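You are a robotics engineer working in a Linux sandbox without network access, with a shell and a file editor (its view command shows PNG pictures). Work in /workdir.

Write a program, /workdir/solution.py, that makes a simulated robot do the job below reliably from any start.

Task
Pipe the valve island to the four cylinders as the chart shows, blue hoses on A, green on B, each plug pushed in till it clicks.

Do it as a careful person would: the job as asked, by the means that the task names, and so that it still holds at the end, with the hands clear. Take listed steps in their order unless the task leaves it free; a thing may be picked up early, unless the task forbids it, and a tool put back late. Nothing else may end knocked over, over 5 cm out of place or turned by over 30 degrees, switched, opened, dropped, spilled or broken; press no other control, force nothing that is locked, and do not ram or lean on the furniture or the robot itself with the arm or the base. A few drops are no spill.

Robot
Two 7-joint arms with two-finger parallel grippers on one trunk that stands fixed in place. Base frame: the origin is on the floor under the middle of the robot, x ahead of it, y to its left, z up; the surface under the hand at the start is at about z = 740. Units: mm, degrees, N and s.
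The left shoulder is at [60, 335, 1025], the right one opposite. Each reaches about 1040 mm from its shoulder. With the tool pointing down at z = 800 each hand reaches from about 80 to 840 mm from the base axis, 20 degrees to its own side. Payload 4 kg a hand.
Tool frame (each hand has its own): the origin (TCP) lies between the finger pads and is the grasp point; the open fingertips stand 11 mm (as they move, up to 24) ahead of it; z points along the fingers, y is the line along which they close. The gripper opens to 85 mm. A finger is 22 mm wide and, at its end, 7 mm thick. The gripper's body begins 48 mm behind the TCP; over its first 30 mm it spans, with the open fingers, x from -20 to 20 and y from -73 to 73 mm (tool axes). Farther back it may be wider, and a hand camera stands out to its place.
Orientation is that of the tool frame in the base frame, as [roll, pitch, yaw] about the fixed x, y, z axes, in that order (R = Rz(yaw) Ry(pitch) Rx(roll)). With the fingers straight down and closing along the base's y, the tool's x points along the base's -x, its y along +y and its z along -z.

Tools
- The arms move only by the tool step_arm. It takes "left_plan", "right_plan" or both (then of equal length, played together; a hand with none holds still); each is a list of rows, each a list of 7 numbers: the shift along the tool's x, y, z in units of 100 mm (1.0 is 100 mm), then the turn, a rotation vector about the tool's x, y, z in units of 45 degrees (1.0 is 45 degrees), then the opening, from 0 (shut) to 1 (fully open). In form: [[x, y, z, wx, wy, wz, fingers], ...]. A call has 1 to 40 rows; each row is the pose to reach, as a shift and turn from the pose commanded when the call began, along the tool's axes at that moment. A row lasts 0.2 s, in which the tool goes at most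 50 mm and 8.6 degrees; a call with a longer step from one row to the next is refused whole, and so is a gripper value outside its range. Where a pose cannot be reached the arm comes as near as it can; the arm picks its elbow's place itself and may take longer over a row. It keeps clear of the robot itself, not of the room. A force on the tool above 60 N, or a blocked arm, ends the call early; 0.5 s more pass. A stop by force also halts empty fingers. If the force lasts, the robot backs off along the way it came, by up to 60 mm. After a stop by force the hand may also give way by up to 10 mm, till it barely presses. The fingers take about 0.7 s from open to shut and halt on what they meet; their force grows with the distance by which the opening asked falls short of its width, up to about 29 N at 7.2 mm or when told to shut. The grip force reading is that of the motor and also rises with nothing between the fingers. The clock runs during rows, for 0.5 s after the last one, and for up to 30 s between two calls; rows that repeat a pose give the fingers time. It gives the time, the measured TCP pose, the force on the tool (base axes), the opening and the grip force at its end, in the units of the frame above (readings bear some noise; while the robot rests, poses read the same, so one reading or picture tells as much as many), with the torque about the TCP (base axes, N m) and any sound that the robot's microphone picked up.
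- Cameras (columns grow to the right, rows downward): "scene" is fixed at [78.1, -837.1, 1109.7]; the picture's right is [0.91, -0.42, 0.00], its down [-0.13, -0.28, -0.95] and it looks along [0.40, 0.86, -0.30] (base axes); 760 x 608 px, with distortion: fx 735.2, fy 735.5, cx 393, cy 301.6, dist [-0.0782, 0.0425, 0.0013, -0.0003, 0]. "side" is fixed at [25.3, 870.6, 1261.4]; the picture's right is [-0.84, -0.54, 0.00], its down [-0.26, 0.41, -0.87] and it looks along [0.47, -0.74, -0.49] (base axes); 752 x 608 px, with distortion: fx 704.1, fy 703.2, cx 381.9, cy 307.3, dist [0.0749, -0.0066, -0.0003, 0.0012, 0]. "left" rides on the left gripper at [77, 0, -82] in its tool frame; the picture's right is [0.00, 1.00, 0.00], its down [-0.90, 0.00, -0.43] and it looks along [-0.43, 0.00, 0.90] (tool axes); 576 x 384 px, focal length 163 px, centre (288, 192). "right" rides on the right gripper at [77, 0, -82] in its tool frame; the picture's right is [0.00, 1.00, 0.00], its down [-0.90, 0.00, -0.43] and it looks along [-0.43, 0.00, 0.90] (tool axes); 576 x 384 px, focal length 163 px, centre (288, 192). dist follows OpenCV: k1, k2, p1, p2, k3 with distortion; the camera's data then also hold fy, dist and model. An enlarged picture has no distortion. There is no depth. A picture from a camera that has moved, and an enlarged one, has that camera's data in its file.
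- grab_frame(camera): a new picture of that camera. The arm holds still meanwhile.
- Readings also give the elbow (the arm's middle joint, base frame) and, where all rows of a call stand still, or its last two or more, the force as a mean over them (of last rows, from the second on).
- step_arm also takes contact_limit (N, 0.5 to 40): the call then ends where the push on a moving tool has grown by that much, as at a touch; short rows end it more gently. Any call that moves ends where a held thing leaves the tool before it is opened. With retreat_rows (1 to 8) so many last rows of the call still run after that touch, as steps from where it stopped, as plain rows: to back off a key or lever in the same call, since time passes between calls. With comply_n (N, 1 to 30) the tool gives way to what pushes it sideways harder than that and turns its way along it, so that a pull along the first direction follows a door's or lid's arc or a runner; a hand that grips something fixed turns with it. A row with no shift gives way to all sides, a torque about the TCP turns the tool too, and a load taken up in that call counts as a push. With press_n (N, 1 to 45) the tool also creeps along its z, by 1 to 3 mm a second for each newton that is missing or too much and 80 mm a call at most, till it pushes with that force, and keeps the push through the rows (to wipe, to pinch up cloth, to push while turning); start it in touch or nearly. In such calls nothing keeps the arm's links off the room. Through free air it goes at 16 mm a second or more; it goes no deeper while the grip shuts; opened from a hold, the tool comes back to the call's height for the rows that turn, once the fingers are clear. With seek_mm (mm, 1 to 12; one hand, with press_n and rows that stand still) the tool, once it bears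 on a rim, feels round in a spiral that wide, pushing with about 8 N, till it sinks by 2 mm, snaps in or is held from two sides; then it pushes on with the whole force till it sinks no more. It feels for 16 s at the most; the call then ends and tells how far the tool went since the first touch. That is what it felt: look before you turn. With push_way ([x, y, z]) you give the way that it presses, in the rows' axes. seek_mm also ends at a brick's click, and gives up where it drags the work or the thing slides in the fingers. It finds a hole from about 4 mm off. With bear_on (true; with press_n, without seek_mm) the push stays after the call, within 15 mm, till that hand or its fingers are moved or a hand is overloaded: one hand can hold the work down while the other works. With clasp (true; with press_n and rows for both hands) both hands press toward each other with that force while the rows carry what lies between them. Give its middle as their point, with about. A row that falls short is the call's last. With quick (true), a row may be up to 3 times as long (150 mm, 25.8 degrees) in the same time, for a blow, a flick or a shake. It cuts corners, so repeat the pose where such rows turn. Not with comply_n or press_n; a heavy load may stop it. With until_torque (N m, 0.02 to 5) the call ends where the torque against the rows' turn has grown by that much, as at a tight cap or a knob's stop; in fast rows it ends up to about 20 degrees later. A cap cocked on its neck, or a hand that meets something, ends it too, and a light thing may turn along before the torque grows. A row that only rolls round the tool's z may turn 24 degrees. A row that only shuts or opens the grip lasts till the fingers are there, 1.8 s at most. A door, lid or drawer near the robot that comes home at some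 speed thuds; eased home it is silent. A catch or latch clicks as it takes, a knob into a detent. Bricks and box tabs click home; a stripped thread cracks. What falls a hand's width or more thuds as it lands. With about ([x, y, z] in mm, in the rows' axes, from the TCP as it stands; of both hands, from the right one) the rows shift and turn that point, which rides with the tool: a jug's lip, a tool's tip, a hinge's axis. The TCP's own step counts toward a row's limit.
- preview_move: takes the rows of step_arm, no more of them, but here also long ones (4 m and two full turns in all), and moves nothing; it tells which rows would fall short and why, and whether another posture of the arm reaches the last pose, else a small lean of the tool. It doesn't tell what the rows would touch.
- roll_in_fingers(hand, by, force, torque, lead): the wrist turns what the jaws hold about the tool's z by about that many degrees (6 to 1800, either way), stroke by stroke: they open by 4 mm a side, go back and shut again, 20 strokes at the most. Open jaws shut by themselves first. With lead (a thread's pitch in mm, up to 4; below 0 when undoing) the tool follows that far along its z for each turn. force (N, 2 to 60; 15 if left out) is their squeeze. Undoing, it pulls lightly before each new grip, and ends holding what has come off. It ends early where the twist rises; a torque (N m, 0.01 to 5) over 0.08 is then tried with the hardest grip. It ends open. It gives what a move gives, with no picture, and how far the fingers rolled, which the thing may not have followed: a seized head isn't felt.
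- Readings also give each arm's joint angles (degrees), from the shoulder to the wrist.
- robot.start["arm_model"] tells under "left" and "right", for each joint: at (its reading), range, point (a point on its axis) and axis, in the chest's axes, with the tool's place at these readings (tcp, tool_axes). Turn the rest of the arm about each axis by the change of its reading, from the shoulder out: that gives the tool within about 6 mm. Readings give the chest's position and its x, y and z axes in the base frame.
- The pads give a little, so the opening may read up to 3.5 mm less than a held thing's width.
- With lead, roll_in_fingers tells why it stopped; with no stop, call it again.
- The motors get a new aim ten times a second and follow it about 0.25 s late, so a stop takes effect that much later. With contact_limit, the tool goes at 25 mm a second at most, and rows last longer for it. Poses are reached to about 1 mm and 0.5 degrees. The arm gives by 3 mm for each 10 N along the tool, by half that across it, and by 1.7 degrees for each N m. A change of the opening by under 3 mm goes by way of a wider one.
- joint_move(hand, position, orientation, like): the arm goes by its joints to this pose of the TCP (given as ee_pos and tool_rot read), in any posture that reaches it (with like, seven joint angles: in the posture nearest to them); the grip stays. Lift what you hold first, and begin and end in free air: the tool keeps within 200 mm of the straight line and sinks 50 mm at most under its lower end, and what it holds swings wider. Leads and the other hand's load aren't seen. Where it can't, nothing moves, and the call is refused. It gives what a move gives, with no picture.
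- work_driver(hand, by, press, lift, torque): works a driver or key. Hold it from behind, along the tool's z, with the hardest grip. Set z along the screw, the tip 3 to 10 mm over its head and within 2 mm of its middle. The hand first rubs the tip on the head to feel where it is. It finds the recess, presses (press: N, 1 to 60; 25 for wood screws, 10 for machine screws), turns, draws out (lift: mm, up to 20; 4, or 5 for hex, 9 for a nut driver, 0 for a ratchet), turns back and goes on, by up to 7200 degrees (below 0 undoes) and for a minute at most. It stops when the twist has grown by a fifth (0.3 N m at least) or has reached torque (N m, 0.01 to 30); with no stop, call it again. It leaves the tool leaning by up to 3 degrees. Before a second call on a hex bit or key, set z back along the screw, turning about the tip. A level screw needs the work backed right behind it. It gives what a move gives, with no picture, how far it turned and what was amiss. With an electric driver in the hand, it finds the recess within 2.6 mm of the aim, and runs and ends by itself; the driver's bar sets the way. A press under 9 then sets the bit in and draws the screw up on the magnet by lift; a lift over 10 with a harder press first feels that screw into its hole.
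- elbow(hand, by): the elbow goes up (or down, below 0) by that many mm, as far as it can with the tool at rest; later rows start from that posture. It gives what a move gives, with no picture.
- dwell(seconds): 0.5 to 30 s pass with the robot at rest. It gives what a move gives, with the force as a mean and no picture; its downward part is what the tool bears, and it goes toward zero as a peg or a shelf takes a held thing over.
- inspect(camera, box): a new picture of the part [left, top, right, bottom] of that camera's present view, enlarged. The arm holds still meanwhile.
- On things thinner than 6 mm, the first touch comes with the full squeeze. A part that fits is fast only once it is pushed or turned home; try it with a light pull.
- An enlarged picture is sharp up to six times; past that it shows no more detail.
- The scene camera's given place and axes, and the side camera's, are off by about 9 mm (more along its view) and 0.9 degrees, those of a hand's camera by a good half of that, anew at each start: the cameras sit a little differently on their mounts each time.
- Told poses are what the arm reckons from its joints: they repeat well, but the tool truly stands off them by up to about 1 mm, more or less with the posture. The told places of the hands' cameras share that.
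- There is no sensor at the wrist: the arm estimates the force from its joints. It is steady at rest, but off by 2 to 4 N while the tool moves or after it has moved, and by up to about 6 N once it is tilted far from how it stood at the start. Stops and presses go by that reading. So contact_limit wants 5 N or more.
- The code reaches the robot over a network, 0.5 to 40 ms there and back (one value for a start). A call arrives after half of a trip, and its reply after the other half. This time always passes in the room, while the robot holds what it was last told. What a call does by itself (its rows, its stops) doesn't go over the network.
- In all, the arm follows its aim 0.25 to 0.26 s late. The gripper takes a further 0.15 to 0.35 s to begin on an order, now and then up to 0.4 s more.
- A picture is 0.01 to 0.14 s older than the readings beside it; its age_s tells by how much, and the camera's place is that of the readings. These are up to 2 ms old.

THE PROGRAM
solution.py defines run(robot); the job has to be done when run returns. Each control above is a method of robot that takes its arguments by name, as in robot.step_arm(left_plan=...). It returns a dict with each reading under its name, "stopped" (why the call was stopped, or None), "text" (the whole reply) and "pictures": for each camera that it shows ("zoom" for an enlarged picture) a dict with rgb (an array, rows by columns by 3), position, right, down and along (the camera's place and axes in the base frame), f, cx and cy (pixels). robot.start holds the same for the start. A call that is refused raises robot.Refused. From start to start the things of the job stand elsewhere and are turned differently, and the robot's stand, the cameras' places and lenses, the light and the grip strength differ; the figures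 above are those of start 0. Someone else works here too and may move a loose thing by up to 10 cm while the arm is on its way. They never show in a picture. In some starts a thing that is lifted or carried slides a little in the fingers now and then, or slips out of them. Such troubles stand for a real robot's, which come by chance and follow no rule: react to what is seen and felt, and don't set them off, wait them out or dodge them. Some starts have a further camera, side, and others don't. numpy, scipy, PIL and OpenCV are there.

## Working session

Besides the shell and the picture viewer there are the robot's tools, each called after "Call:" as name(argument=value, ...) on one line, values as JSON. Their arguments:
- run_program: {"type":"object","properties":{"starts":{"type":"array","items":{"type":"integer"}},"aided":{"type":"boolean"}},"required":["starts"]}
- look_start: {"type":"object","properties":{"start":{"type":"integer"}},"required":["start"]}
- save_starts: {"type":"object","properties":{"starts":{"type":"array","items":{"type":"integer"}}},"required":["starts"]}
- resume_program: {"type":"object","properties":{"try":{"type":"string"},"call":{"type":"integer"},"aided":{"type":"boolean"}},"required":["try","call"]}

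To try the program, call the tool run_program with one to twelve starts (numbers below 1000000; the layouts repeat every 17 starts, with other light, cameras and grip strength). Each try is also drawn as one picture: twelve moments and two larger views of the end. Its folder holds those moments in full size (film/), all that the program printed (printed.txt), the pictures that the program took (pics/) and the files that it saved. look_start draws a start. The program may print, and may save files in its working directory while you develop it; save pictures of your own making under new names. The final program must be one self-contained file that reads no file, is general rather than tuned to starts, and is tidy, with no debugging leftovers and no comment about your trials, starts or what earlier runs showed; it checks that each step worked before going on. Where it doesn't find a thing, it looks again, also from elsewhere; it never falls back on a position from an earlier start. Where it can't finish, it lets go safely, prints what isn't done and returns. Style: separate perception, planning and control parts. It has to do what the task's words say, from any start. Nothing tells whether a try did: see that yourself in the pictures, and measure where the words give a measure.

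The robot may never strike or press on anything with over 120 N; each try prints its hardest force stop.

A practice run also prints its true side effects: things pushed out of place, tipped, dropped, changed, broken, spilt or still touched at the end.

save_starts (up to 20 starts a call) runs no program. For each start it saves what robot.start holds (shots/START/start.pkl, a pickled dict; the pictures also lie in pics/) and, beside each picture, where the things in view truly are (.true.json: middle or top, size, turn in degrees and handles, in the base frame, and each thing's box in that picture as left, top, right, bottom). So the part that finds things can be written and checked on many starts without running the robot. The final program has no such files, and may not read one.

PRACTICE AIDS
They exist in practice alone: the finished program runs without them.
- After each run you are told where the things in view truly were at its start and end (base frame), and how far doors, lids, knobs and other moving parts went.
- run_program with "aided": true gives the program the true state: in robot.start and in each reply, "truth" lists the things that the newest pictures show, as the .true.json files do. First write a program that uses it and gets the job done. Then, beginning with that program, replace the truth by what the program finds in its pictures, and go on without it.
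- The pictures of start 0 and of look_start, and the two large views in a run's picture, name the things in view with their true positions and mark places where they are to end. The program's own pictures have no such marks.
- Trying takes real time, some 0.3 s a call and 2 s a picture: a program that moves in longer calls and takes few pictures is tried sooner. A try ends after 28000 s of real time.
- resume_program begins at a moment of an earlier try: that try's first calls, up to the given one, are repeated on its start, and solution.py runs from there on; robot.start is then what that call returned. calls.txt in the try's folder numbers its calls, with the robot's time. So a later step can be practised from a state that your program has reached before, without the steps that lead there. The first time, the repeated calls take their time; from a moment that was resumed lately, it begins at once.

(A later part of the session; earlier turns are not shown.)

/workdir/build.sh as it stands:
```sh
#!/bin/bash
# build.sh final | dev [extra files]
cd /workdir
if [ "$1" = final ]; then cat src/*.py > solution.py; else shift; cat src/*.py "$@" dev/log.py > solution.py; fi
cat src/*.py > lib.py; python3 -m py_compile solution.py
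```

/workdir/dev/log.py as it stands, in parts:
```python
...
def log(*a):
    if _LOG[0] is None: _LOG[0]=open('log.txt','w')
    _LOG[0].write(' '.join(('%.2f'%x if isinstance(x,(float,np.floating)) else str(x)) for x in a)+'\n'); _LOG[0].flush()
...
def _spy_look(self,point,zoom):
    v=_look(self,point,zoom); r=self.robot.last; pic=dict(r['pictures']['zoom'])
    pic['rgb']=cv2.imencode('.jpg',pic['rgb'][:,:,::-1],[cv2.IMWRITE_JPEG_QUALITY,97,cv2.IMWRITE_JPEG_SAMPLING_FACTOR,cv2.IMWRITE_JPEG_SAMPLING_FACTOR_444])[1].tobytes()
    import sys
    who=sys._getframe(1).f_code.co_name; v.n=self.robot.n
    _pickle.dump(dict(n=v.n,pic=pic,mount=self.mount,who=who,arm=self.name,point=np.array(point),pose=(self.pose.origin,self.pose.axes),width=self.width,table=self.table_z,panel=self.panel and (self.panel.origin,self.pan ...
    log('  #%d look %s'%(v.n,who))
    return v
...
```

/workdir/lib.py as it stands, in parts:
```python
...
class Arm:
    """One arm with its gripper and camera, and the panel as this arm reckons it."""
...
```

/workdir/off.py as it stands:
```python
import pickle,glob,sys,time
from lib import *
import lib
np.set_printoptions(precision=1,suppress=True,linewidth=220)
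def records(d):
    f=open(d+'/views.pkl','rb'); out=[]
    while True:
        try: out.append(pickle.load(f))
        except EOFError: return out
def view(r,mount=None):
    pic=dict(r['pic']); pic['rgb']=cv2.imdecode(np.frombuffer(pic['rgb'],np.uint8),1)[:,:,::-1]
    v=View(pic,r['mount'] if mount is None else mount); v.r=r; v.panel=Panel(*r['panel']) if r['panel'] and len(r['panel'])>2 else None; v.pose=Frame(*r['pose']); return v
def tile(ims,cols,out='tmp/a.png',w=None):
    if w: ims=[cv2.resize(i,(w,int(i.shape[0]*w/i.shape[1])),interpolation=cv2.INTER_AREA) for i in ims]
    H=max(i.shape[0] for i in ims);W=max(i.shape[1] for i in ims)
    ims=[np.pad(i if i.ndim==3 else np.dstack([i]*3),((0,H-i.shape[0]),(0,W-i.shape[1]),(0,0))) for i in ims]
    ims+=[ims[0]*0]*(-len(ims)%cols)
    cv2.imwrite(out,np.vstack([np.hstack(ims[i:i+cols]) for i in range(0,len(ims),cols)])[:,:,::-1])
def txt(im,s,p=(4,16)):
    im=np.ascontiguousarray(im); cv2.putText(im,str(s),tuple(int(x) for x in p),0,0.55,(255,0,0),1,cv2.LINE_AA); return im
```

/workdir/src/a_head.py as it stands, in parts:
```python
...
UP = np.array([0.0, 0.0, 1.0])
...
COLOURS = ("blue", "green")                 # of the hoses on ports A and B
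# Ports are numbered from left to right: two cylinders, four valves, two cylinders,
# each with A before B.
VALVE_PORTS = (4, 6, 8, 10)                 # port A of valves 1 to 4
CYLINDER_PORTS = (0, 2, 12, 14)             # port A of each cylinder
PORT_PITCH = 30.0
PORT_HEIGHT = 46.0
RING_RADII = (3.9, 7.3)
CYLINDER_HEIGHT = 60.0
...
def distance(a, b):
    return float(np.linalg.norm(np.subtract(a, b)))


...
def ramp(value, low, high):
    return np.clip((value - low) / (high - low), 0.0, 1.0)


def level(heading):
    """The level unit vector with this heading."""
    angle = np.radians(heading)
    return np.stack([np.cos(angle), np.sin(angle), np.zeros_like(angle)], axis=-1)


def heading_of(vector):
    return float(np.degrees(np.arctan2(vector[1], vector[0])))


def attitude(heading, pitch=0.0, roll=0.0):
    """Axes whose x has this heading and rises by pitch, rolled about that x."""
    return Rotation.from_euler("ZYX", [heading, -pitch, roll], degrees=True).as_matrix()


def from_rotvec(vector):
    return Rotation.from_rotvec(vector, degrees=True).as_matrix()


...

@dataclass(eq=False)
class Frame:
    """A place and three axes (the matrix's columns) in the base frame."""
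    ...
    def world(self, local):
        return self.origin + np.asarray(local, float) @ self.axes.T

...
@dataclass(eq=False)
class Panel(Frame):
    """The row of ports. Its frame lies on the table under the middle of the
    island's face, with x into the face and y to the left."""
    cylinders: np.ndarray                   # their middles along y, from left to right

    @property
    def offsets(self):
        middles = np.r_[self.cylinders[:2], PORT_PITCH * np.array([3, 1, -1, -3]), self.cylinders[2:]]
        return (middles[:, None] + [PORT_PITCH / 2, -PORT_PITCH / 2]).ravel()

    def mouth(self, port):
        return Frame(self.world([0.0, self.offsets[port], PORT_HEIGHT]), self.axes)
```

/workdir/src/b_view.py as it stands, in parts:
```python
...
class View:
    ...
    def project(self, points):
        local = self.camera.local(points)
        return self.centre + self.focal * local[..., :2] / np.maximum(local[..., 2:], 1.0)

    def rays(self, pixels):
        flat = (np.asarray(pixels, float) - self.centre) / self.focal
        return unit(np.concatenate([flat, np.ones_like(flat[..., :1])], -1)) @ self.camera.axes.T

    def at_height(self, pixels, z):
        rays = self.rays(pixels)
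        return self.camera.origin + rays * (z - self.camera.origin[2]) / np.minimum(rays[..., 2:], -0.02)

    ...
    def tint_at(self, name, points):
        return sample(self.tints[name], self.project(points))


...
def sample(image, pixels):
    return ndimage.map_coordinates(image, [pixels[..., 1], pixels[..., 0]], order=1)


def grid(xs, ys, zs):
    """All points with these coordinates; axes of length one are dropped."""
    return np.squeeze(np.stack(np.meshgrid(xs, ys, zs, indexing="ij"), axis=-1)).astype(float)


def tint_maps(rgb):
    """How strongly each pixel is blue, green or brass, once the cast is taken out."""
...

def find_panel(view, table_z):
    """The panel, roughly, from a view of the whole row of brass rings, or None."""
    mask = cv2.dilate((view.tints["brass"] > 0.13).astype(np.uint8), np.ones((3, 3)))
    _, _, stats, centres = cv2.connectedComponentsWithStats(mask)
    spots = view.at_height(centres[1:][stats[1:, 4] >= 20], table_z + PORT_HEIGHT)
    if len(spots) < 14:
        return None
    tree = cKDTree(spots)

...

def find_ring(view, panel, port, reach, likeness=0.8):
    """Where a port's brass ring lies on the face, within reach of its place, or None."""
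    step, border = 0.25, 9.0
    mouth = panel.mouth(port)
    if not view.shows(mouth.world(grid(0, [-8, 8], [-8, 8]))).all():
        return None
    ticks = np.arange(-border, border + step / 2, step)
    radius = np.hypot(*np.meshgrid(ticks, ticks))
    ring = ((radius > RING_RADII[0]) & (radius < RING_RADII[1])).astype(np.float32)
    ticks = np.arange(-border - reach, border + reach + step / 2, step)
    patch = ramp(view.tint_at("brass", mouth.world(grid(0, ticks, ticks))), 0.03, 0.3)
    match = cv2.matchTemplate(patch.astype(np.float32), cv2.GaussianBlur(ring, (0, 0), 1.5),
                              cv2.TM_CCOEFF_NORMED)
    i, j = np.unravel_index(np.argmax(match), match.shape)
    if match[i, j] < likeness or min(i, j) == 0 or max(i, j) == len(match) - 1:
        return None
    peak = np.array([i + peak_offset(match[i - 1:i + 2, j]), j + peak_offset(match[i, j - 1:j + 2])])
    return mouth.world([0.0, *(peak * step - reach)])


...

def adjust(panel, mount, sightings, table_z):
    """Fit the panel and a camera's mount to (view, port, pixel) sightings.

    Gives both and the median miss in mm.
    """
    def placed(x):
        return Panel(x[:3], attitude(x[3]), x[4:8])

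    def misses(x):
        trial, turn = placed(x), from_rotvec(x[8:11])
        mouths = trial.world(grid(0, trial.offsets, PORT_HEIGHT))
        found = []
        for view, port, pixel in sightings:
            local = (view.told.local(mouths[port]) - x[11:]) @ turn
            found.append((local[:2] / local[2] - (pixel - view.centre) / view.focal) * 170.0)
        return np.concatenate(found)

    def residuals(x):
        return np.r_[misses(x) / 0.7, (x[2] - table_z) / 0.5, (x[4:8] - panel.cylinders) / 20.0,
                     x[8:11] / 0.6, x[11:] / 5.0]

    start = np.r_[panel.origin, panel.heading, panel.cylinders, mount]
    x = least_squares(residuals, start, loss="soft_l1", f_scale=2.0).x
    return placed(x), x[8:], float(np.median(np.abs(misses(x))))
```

```bash
cd /workdir; for d in runs/007*; do echo $d; grep -B1 "^ports" $d/log.txt | grep -v "^--" | paste - - ; grep -i "stopped\|Error\|REFUS" $d/log.txt; done
```

```text
runs/007_start1
adj 4 [585.5  42.  740.1] 0.07 [ 274.5  187.6 -190.  -280. ] [-0.   0.2  0.7 -2.3  3.1 -6.4] 0.11	ports [0.1 0.1 0.1 0.  0.3 0.3 0.2 0.1 0.1]
adj 4 [585.4  40.6 740. ] -0.02 [ 274.5  187.6 -188.2 -275.2] [-0.3  0.  -0.   4.6  2.2 -0.6] 0.16	ports [0.2 0.2 0.2 0.2 0.2 0.2 0.1 0.2 0.3]
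runs/007_start10
adj 4 [686.4  40.8 739.9] 0.04 [ 274.9  188.  -188.  -274. ] [-0.1 -0.  -0.3  1.5  2.2  5.8] 0.07	ports [0.1 0.1 0.1 0.1 0.1 0.1 0.1 0.1]
adj 4 [683.7  40.3 740. ] 0.01 [ 274.9  188.  -187.9 -274.9] [ 0.   0.1  0.   3.1 -1.2  0.6] 0.10	ports [1.4 0.  0.1 0.1 0.1 0.1 0.1 0.1 0.2]
runs/007_start11
AttributeError: 'NoneType' object has no attribute 'origin'
runs/007_start12
ValueError: need at least one array to concatenate
runs/007_start16
adj 4 [586.2  40.  739.8] 0.07 [ 275.   187.9 -188.  -275. ] [ 0.   0.  -0.2 -4.8 -2.   4.7] 0.13	ports [0.1 0.2 0.4 0.1 0.1 0.1 0.2 0.  0.2]
adj 4 [584.5  40.  739.9] 0.09 [ 275.   187.9 -188.2 -275.2] [ 0.2 -0.6  0.2  4.4  6.1 -5.7] 0.21	ports [17.5  0.3  0.1  0.1  0.2  0.1  0.2  0.   0.1]
runs/007_start2
adj 4 [634.9 -10.5 739.8] 0.10 [ 274.9  187.9 -188.  -275. ] [ 0.1 -0.1  0.1  3.   0.9 -6.2] 0.09	ports [0.1 0.1 0.  0.1 0.  0.1 0.1 0.1 0.1]
adj 4 [636.1  -9.8 740. ] -0.34 [ 274.9  187.9 -188.3 -275. ] [ 0.8 -0.4  0.   5.5  6.  11.3] 0.18	ports [13.1  0.4  0.1  0.   0.1  0.2  0.2  0.2  0.3]
runs/007_start3
adj 4 [535.6  -8.7 739.9] -0.01 [ 275.  188. -188. -274.] [-0.3  0.2 -0.4  2.3 -0.7  4.5] 0.09	ports [0.1 0.1 0.1 0.1 0.1 0.1 0.2 0.2]
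adj 4 [535.2  -8.9 740.2] -0.05 [ 275.   188.  -187.7 -274.7] [ 0.1 -0.4  0.2 -0.5  0.8  1.6] 0.15	ports [0.1 0.1 0.1 0.1 0.2 0.2 0.2 0.1]
runs/007_start5
adj 4 [686.7 -60.5 740. ] 0.92 [ 274.6  187.5 -186.  -273. ] [ 0.3 -1.   0.  -4.7 -1.2  3.6] 0.44	ports [1.2 0.6 0.4 0.6 1.6 6.7]
adj 4 [684.6 -59.5 739.9] -0.03 [ 274.6  187.5 -188.2 -275.1] [ 0.3 -0.5 -0.2  4.9 -1.6 -3.2] 0.10	ports [0.2 0.2 0.2 0.1 0.2 0.1 0.3 0.1 0.1]
runs/007_start6
adj 4 [ 486.4 -110.4  739.7] 0.11 [ 274.8  188.  -187.  -273. ] [-0.6  0.2 -0.5 -1.9 -3.3  1.6] 0.23	ports [0.2 0.5 0.4 0.3 0.3 0.2 0.3 0.3]
adj 4 [ 485.5 -109.2  739.6] -0.21 [ 297.6  188.  -187.3 -274.1] [  0.2  -0.4   0.2   3.2  -1.3 -14.7] 0.18	ports [0.2 0.2 0.2 0.5 0.4 0.4 0.3 0.3]
runs/007_start7
adj 4 [686.   39.4 740. ] 0.14 [ 275.2  188.2 -186.  -274. ] [-0.4 -0.   0.2 -1.1  2.3 -8.7] 0.08	ports [0.1 0.1 0.1 0.  0.1 0.2 0.3 0.2 5.7 0.2]
adj 4 [685.2  39.9 740.1] -0.05 [ 275.2  188.2 -188.2 -275.3] [ 0.2 -0.4 -0.  -3.1 -3.9 13.9] 0.06	ports [0.1 0.  0.1 0.2 0.1 0.2 0.  0.1]
runs/007_start8
adj 4 [535.4  37.5 739.7] 0.13 [ 275.4  188.3 -188.  -276. ] [-0.4  0.3  0.6 -5.8 -2.8 -5.9] 0.12	ports [0.  0.1 0.1 0.1 0.2 0.2 0.3 0.4 4.  0.6]
adj 2 [536.8  40.4 740.1] -0.67 [ 275.4  188.3 -188.2 -275.3] [ 1.5  0.1  0.3 -1.1  6.6  6.9] 0.45	ports [9.7 0.7 0.4 0.2 0.4 0.5 0.5 0.7]
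runs/007_start9
adj 4 [583.4  87.9 740. ] -0.04 [ 275.1  188.2 -187.  -274. ] [-0.1 -0.1  0.1  0.9  1.6 -3.4] 0.09	ports [0.  0.  0.  0.  0.2 0.1 0.2 0.  0.2]
adj 4 [584.   90.4 740.1] 0.12 [ 275.1  188.2 -188.3 -275.4] [ 0.2 -0.5 -0.1 -1.9 -0.7 -2.5] 0.19	ports [0.2 0.  0.2 0.2 0.4 0.3 0.3 0.4]
```

```bash
cd /workdir
python3 - <<'E'
s=open('src/a_head.py').read()
i=s.index('@dataclass(eq=False)\nclass Panel')
s=s[:i]+'''class Panel(Frame):
    """The row of ports. Its frame lies on the table under the middle of the
    island's face, with x into the face and y to the left."""

    @property
    def mouths(self):
        return self.world(grid(0.0, PORT_OFFSETS, PORT_HEIGHT))

    def mouth(self, port):
        return Frame(self.mouths[port], self.axes)


'''
s=s.replace('''# each with A before B.
''','''# each with A before B. The offsets are measured from the island's middle.
PORT_OFFSETS = np.array([290, 260, 203, 173, 105, 75, 45, 15,
                         -15, -45, -75, -105, -173, -203, -260, -290], float)
''').replace("PORT_PITCH = 30.0\n","")
g='''def grid(xs, ys, zs):
    """All points with these coordinates; axes of length one are dropped."""
    return np.squeeze(np.stack(np.meshgrid(xs, ys, zs, indexing="ij"), axis=-1)).astype(float)


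'''
s=s.replace("def level(heading):",g+"def level(heading):")
open('src/a_head.py','w').write(s)
s=open('src/b_view.py').read().replace(g,'')
a=s.index('def find_panel');b=s.index('def find_ring')
s=s[:a]+'''def brass_spots(view):
    """The pixels at the middles of the brass patches."""
    mask = cv2.dilate((view.tints["brass"] > 0.13).astype(np.uint8), np.ones((3, 3)))
    _, _, stats, centres = cv2.connectedComponentsWithStats(mask)
    largest = 1 + np.argsort(-stats[1:, 4])[:70]
    return centres[largest[stats[largest, 4] >= 20]]


def find_panel(view, table_z):
    """The panel, roughly, from a view of most of the row of brass rings, or None."""
    spots = view.at_height(brass_spots(view), table_z + PORT_HEIGHT)
    if len(spots) < 10:
        return None
    tree = cKDTree(spots)
    spans = PORT_OFFSETS[:, None] - PORT_OFFSETS
    best, best_score = None, 9.5
    for left, right in itertools.permutations(spots, 2):
        span = distance(left, right)
        if span < 200.0 or left[1] - right[1] < 0.7 * span:
            continue
        for i, j in np.argwhere(np.abs(spans / span - 1.0) < 0.1):
            ports = left + np.outer(PORT_OFFSETS - PORT_OFFSETS[i], left - right) / spans[i, j]
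            score = np.sum(1.0 - ramp(tree.query(ports)[0], 2.0, 7.0))
            if score > best_score:
                best, best_score = ports, score
    if best is None:
        return None
    return Panel(best.mean(axis=0) - PORT_HEIGHT * UP, attitude(heading_of(best[0] - best[-1]) - 90.0))


def sight_rings(view, panel):
    """(view, port, pixel) for the rings in a view, with the panel known to 2 cm."""
    spots = brass_spots(view)
    if len(spots) < 3:
        return []
    ticks = np.arange(-24.0, 25.0, 2.0)
    shifts = grid(ticks, ticks[3:-3], ticks).reshape(-1, 3) @ panel.axes.T
    mouths = panel.mouths + shifts[:, None]
    misses = cKDTree(spots).query(view.project(mouths))[0] * view.camera.local(mouths)[..., 2] / view.focal
    scores = (1.0 - ramp(np.abs(misses), 0.0, 5.0)).sum(axis=1) - 0.02 * np.linalg.norm(shifts, axis=1)
    aligned = Panel(panel.origin + shifts[np.argmax(scores)], panel.axes)
    rings = {port: find_ring(view, aligned, port, 5.0) for port in range(len(PORT_OFFSETS))}
    return [(view, port, view.project(ring)) for port, ring in rings.items() if ring is not None]


'''+s[b:]
a=s.index('def adjust')
s=s[:a]+'''def adjust(panel, mount, sightings, table_z):
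    """Fit the panel and a camera's mount to sightings of the rings.

    Gives both, and the miss in mm that nine sightings in ten stay under.
    """
    def placed(x):
        return Panel(x[:3], attitude(x[3]))

    def misses(x):
        mouths, turn = placed(x).mouths, from_rotvec(x[4:7])
        found = []
        for view, port, pixel in sightings:
            local = (view.told.local(mouths[port]) - x[7:]) @ turn
            found.append((local[:2] / local[2] - (pixel - view.centre) / view.focal) * 180.0)
        return np.concatenate(found)

    def residuals(x):
        return np.r_[misses(x) / 0.4, (x[2] - table_z) / 0.3, x[4:7] / 0.4, x[7:] / [4.0, 4.0, 8.0]]

    x = least_squares(residuals, np.r_[panel.origin, panel.heading, mount], loss="soft_l1", f_scale=2.0).x
    return placed(x), x[4:], float(np.percentile(np.abs(misses(x)), 90))


'''
open('src/b_view.py','w').write(s)
s=open('dev/log.py').read()
s=s.replace("(self.panel.origin,self.panel.axes,self.panel.cylinders)","(self.panel.origin,self.panel.axes)")
open('dev/log.py','w').write(s)
E
sed -i "s/v.panel=Panel(\*r\['panel'\]) if r\['panel'\] and len(r\['panel'\])>2 else None/v.panel=Panel(*r['panel'][:2]) if r['panel'] else None/" off.py
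./build.sh dev; python3 -c "
from off import *
ims=[]
for d in sorted(glob.glob('runs/00[57]*')):
    R=records(d); v=view(R[0]); t=time.time(); p=find_panel(v,740.); print(d,p and (p.origin,round(p.heading,1)),round(time.time()-t,2),[len(sight_rings(view(r,np.zeros(6)),p)) for r in R[2:6]] if p else '')
    if len(R)>10: ims.append(view(R[-21]).rgb)
tile(ims,5,w=380)"
```

```text
runs/005_start2 (array([635.2, -13.5, 740. ]), 0.4) 0.13 []
runs/005_start6 (array([ 484.8, -107.5,  740. ]), -0.3) 0.08 []
runs/005_start7 (array([676. ,  41.3, 740. ]), 0.4) 0.09 []
runs/007_start1 (array([582.5,  37. , 740. ]), 1.6) 0.09 [9, 6, 8, 5]
runs/007_start10 (array([680.2,  40.4, 740. ]), -0.4) 0.09 [9, 5, 8, 7]
runs/007_start11 (array([484.4,  44.1, 740. ]), 0.3) 0.07 [0, 0]
runs/007_start12 (array([648.5,  40.7, 740. ]), -0.6) 0.09 [8]
runs/007_start16 (array([587.6,  45.5, 740. ]), 0.1) 0.08 [8, 6, 8, 6]
runs/007_start2 (array([636.8, -14.3, 740. ]), 0.6) 0.07 [10, 6, 8, 5]
runs/007_start3 (array([534.1, -11.8, 740. ]), -0.6) 0.05 [8, 5, 7, 5]
runs/007_start5 (array([690.7, -46.8, 740. ]), 0.0) 0.1 [8, 6, 6, 5]
runs/007_start6 (array([ 484.4, -109. ,  740. ]), -0.3) 0.06 [12, 8, 6, 8]
runs/007_start7 (array([675.4,  38.9, 740. ]), 0.5) 0.11 [10, 6, 7, 6]
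runs/007_start8 (array([537.5,  37.9, 740. ]), 0.9) 0.08 [9, 6, 8, 6]
runs/007_start9 (array([582.6,  86.8, 740. ]), -0.0) 0.09 [10, 6, 8, 6]
```

View /workdir/tmp/a.png

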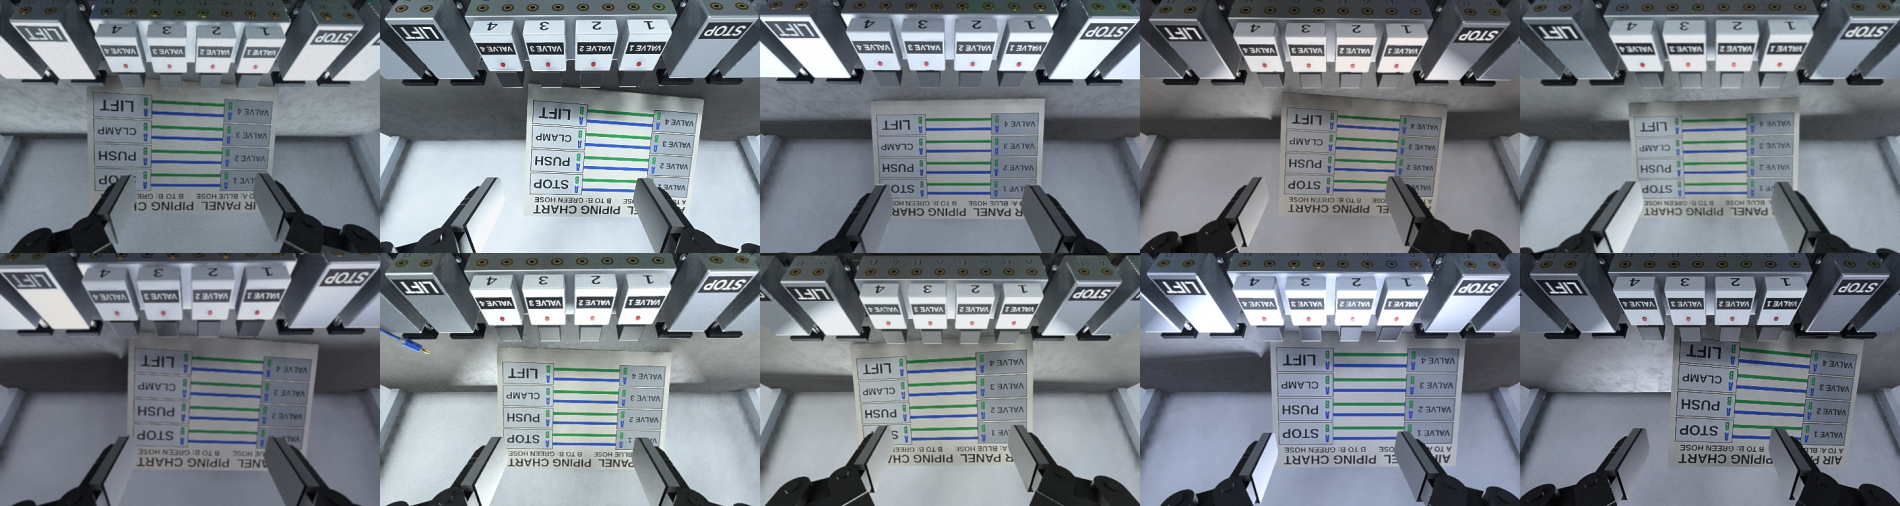

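```bash
cd /workdir; cat > src/c_chart.py <<'E'
# ---- The chart and the labels -------------------------------------------------

def chart_lines(view, colour):
    """The ends (left, right) of the chart's four lines of a colour, from the top, or None."""
    count, labels = cv2.connectedComponents((view.tints[colour] > 0.22).astype(np.uint8))
    lines = []
    for label in np.flatnonzero(np.bincount(labels.ravel(), minlength=count) > 100)[1:]:
        pixels = np.argwhere(labels == label)[:, ::-1].astype(float)
        middle = pixels.mean(axis=0)
        spread, ways = np.linalg.eigh(np.cov(pixels.T))
        if spread[1] > 200.0 and spread[1] > 80.0 * spread[0]:
            ends = middle + np.outer([-1, 1], ways[:, 1]) * np.sqrt(3.0 * spread[1])
            lines.append(ends[np.argsort(-view.rays(ends)[:, 1])])
    lines.sort(key=lambda ends: -view.rays(ends.mean(axis=0))[2])
    return np.array(lines[:4]) if len(lines) >= 4 else None


def chart_words(view):
    """Pictures of the names that the chart's lines lead to from valves 1 to 4, or None."""
    lines = [chart_lines(view, colour) for colour in COLOURS]
    if any(found is None for found in lines):
        return None
    ends = np.mean(lines, axis=0).reshape(-1, 2)
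    ideal = np.array([[end, row] for row in range(4) for end in (0, 1)], float)
    warp, _ = cv2.findHomography(ideal, ends)
    if warp is None or np.abs(cv2.perspectiveTransform(ideal[None], warp)[0] - ends).max() > 3.0:
        return None
    words = []
    for row in range(4):
        cell = np.dstack(np.meshgrid(np.linspace(1.15, 1.82, 150), row + np.linspace(-0.36, 0.36, 60)))
        patch = sample(view.tints["grey"], cv2.perspectiveTransform(cell, warp))
        ink = 1.0 - patch / (cv2.morphologyEx(patch, cv2.MORPH_CLOSE, np.ones((21, 21))) + 1.0)
        _, _, stats, _ = cv2.connectedComponentsWithStats((ink > 0.5 * np.percentile(ink, 98)).astype(np.uint8))
        letters = np.array([(x, y, x + w, y + h) for x, y, w, h, _ in stats[1:] if 15 < h < 52 and x > 0])
        if len(letters) == 0:
            return None
        (left, top), (right, bottom) = letters[:, :2].min(axis=0), letters[:, 2:].max(axis=0)
        words.append(np.pad(ink[top:bottom, left:right], 2))
    return words


def cylinder_label(view, panel, port):
    """An upright picture, 2 pixels to the mm, of the pale letters on a cylinder's top."""
    middle = PORT_OFFSETS[port:port + 2].mean()
    top = grid(np.arange(28.0, -2.0, -0.5), middle + np.arange(30.0, -30.0, -0.5), CYLINDER_HEIGHT)
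    return cv2.GaussianBlur(view.tint_at("grey", panel.world(top)), (0, 0), 0.9)


def word_likeness(word, label):
    sizes = itertools.product(range(64, 106, 2), range(16, 40, 2))
    return max(cv2.matchTemplate(label, cv2.resize(word, size, interpolation=cv2.INTER_AREA),
                                 cv2.TM_CCOEFF_NORMED).max() for size in sizes)


def match_words(words, labels):
    """For each valve the number of its cylinder, or None if the names do not match clearly."""
    likeness = np.array([[word_likeness(word, label) for label in labels] for word in words])
    orders = sorted(((likeness[range(4), order].sum(), order)
                     for order in itertools.permutations(range(4))), reverse=True)
    (best, order), (second, _) = orders[:2]
    return order if best > 2.6 and best - second > 0.2 else None


E
./build.sh dev; cat > t3.py <<'E'
from off import *
ims=[];ov=[]
np.set_printoptions(precision=2)
for d in sorted(glob.glob('runs/007*')):
    R=records(d)
    if len(R)<10: continue
    w=chart_words(view(R[-21])); l=[]
    for k,ps in ((-16,(0,2)),(-6,(12,14))):
        v=view(R[k],R[k+1]['mount']); l+=[cylinder_label(v,Panel(*R[k+1]['panel'][:2]),p) for p in ps]
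    ov+=[txt(view(R[k]).rgb,d[14:]) for k in (-15,-5)]
    if w is None: print(d,None); continue
    L=np.array([[word_likeness(a,b) for b in l] for a in w]); o=match_words(w,l); print(d,o,L[range(4),[1,0,3,2]],np.sort(L.ravel())[-5].round(2))
tile(ov,4,w=480)
E
python3 t3.py
```

```text
runs/007_start1 (1, 0, 3, 2) [0.38 0.95 0.96 0.95] 0.49
runs/007_start10 None
runs/007_start16 (1, 0, 3, 2) [0.38 0.94 0.94 0.96] 0.46
runs/007_start2 None
runs/007_start3 (1, 0, 3, 2) [0.92 0.94 0.93 0.89] 0.55
runs/007_start5 (1, 0, 3, 2) [0.93 0.85 0.93 0.85] 0.49
runs/007_start6 (1, 0, 3, 2) [0.95 0.97 0.6  0.8 ] 0.56
runs/007_start7 (1, 0, 3, 2) [0.3  0.96 0.97 0.88] 0.49
runs/007_start8 (1, 0, 3, 2) [0.95 0.93 0.92 0.96] 0.51
runs/007_start9 None
```

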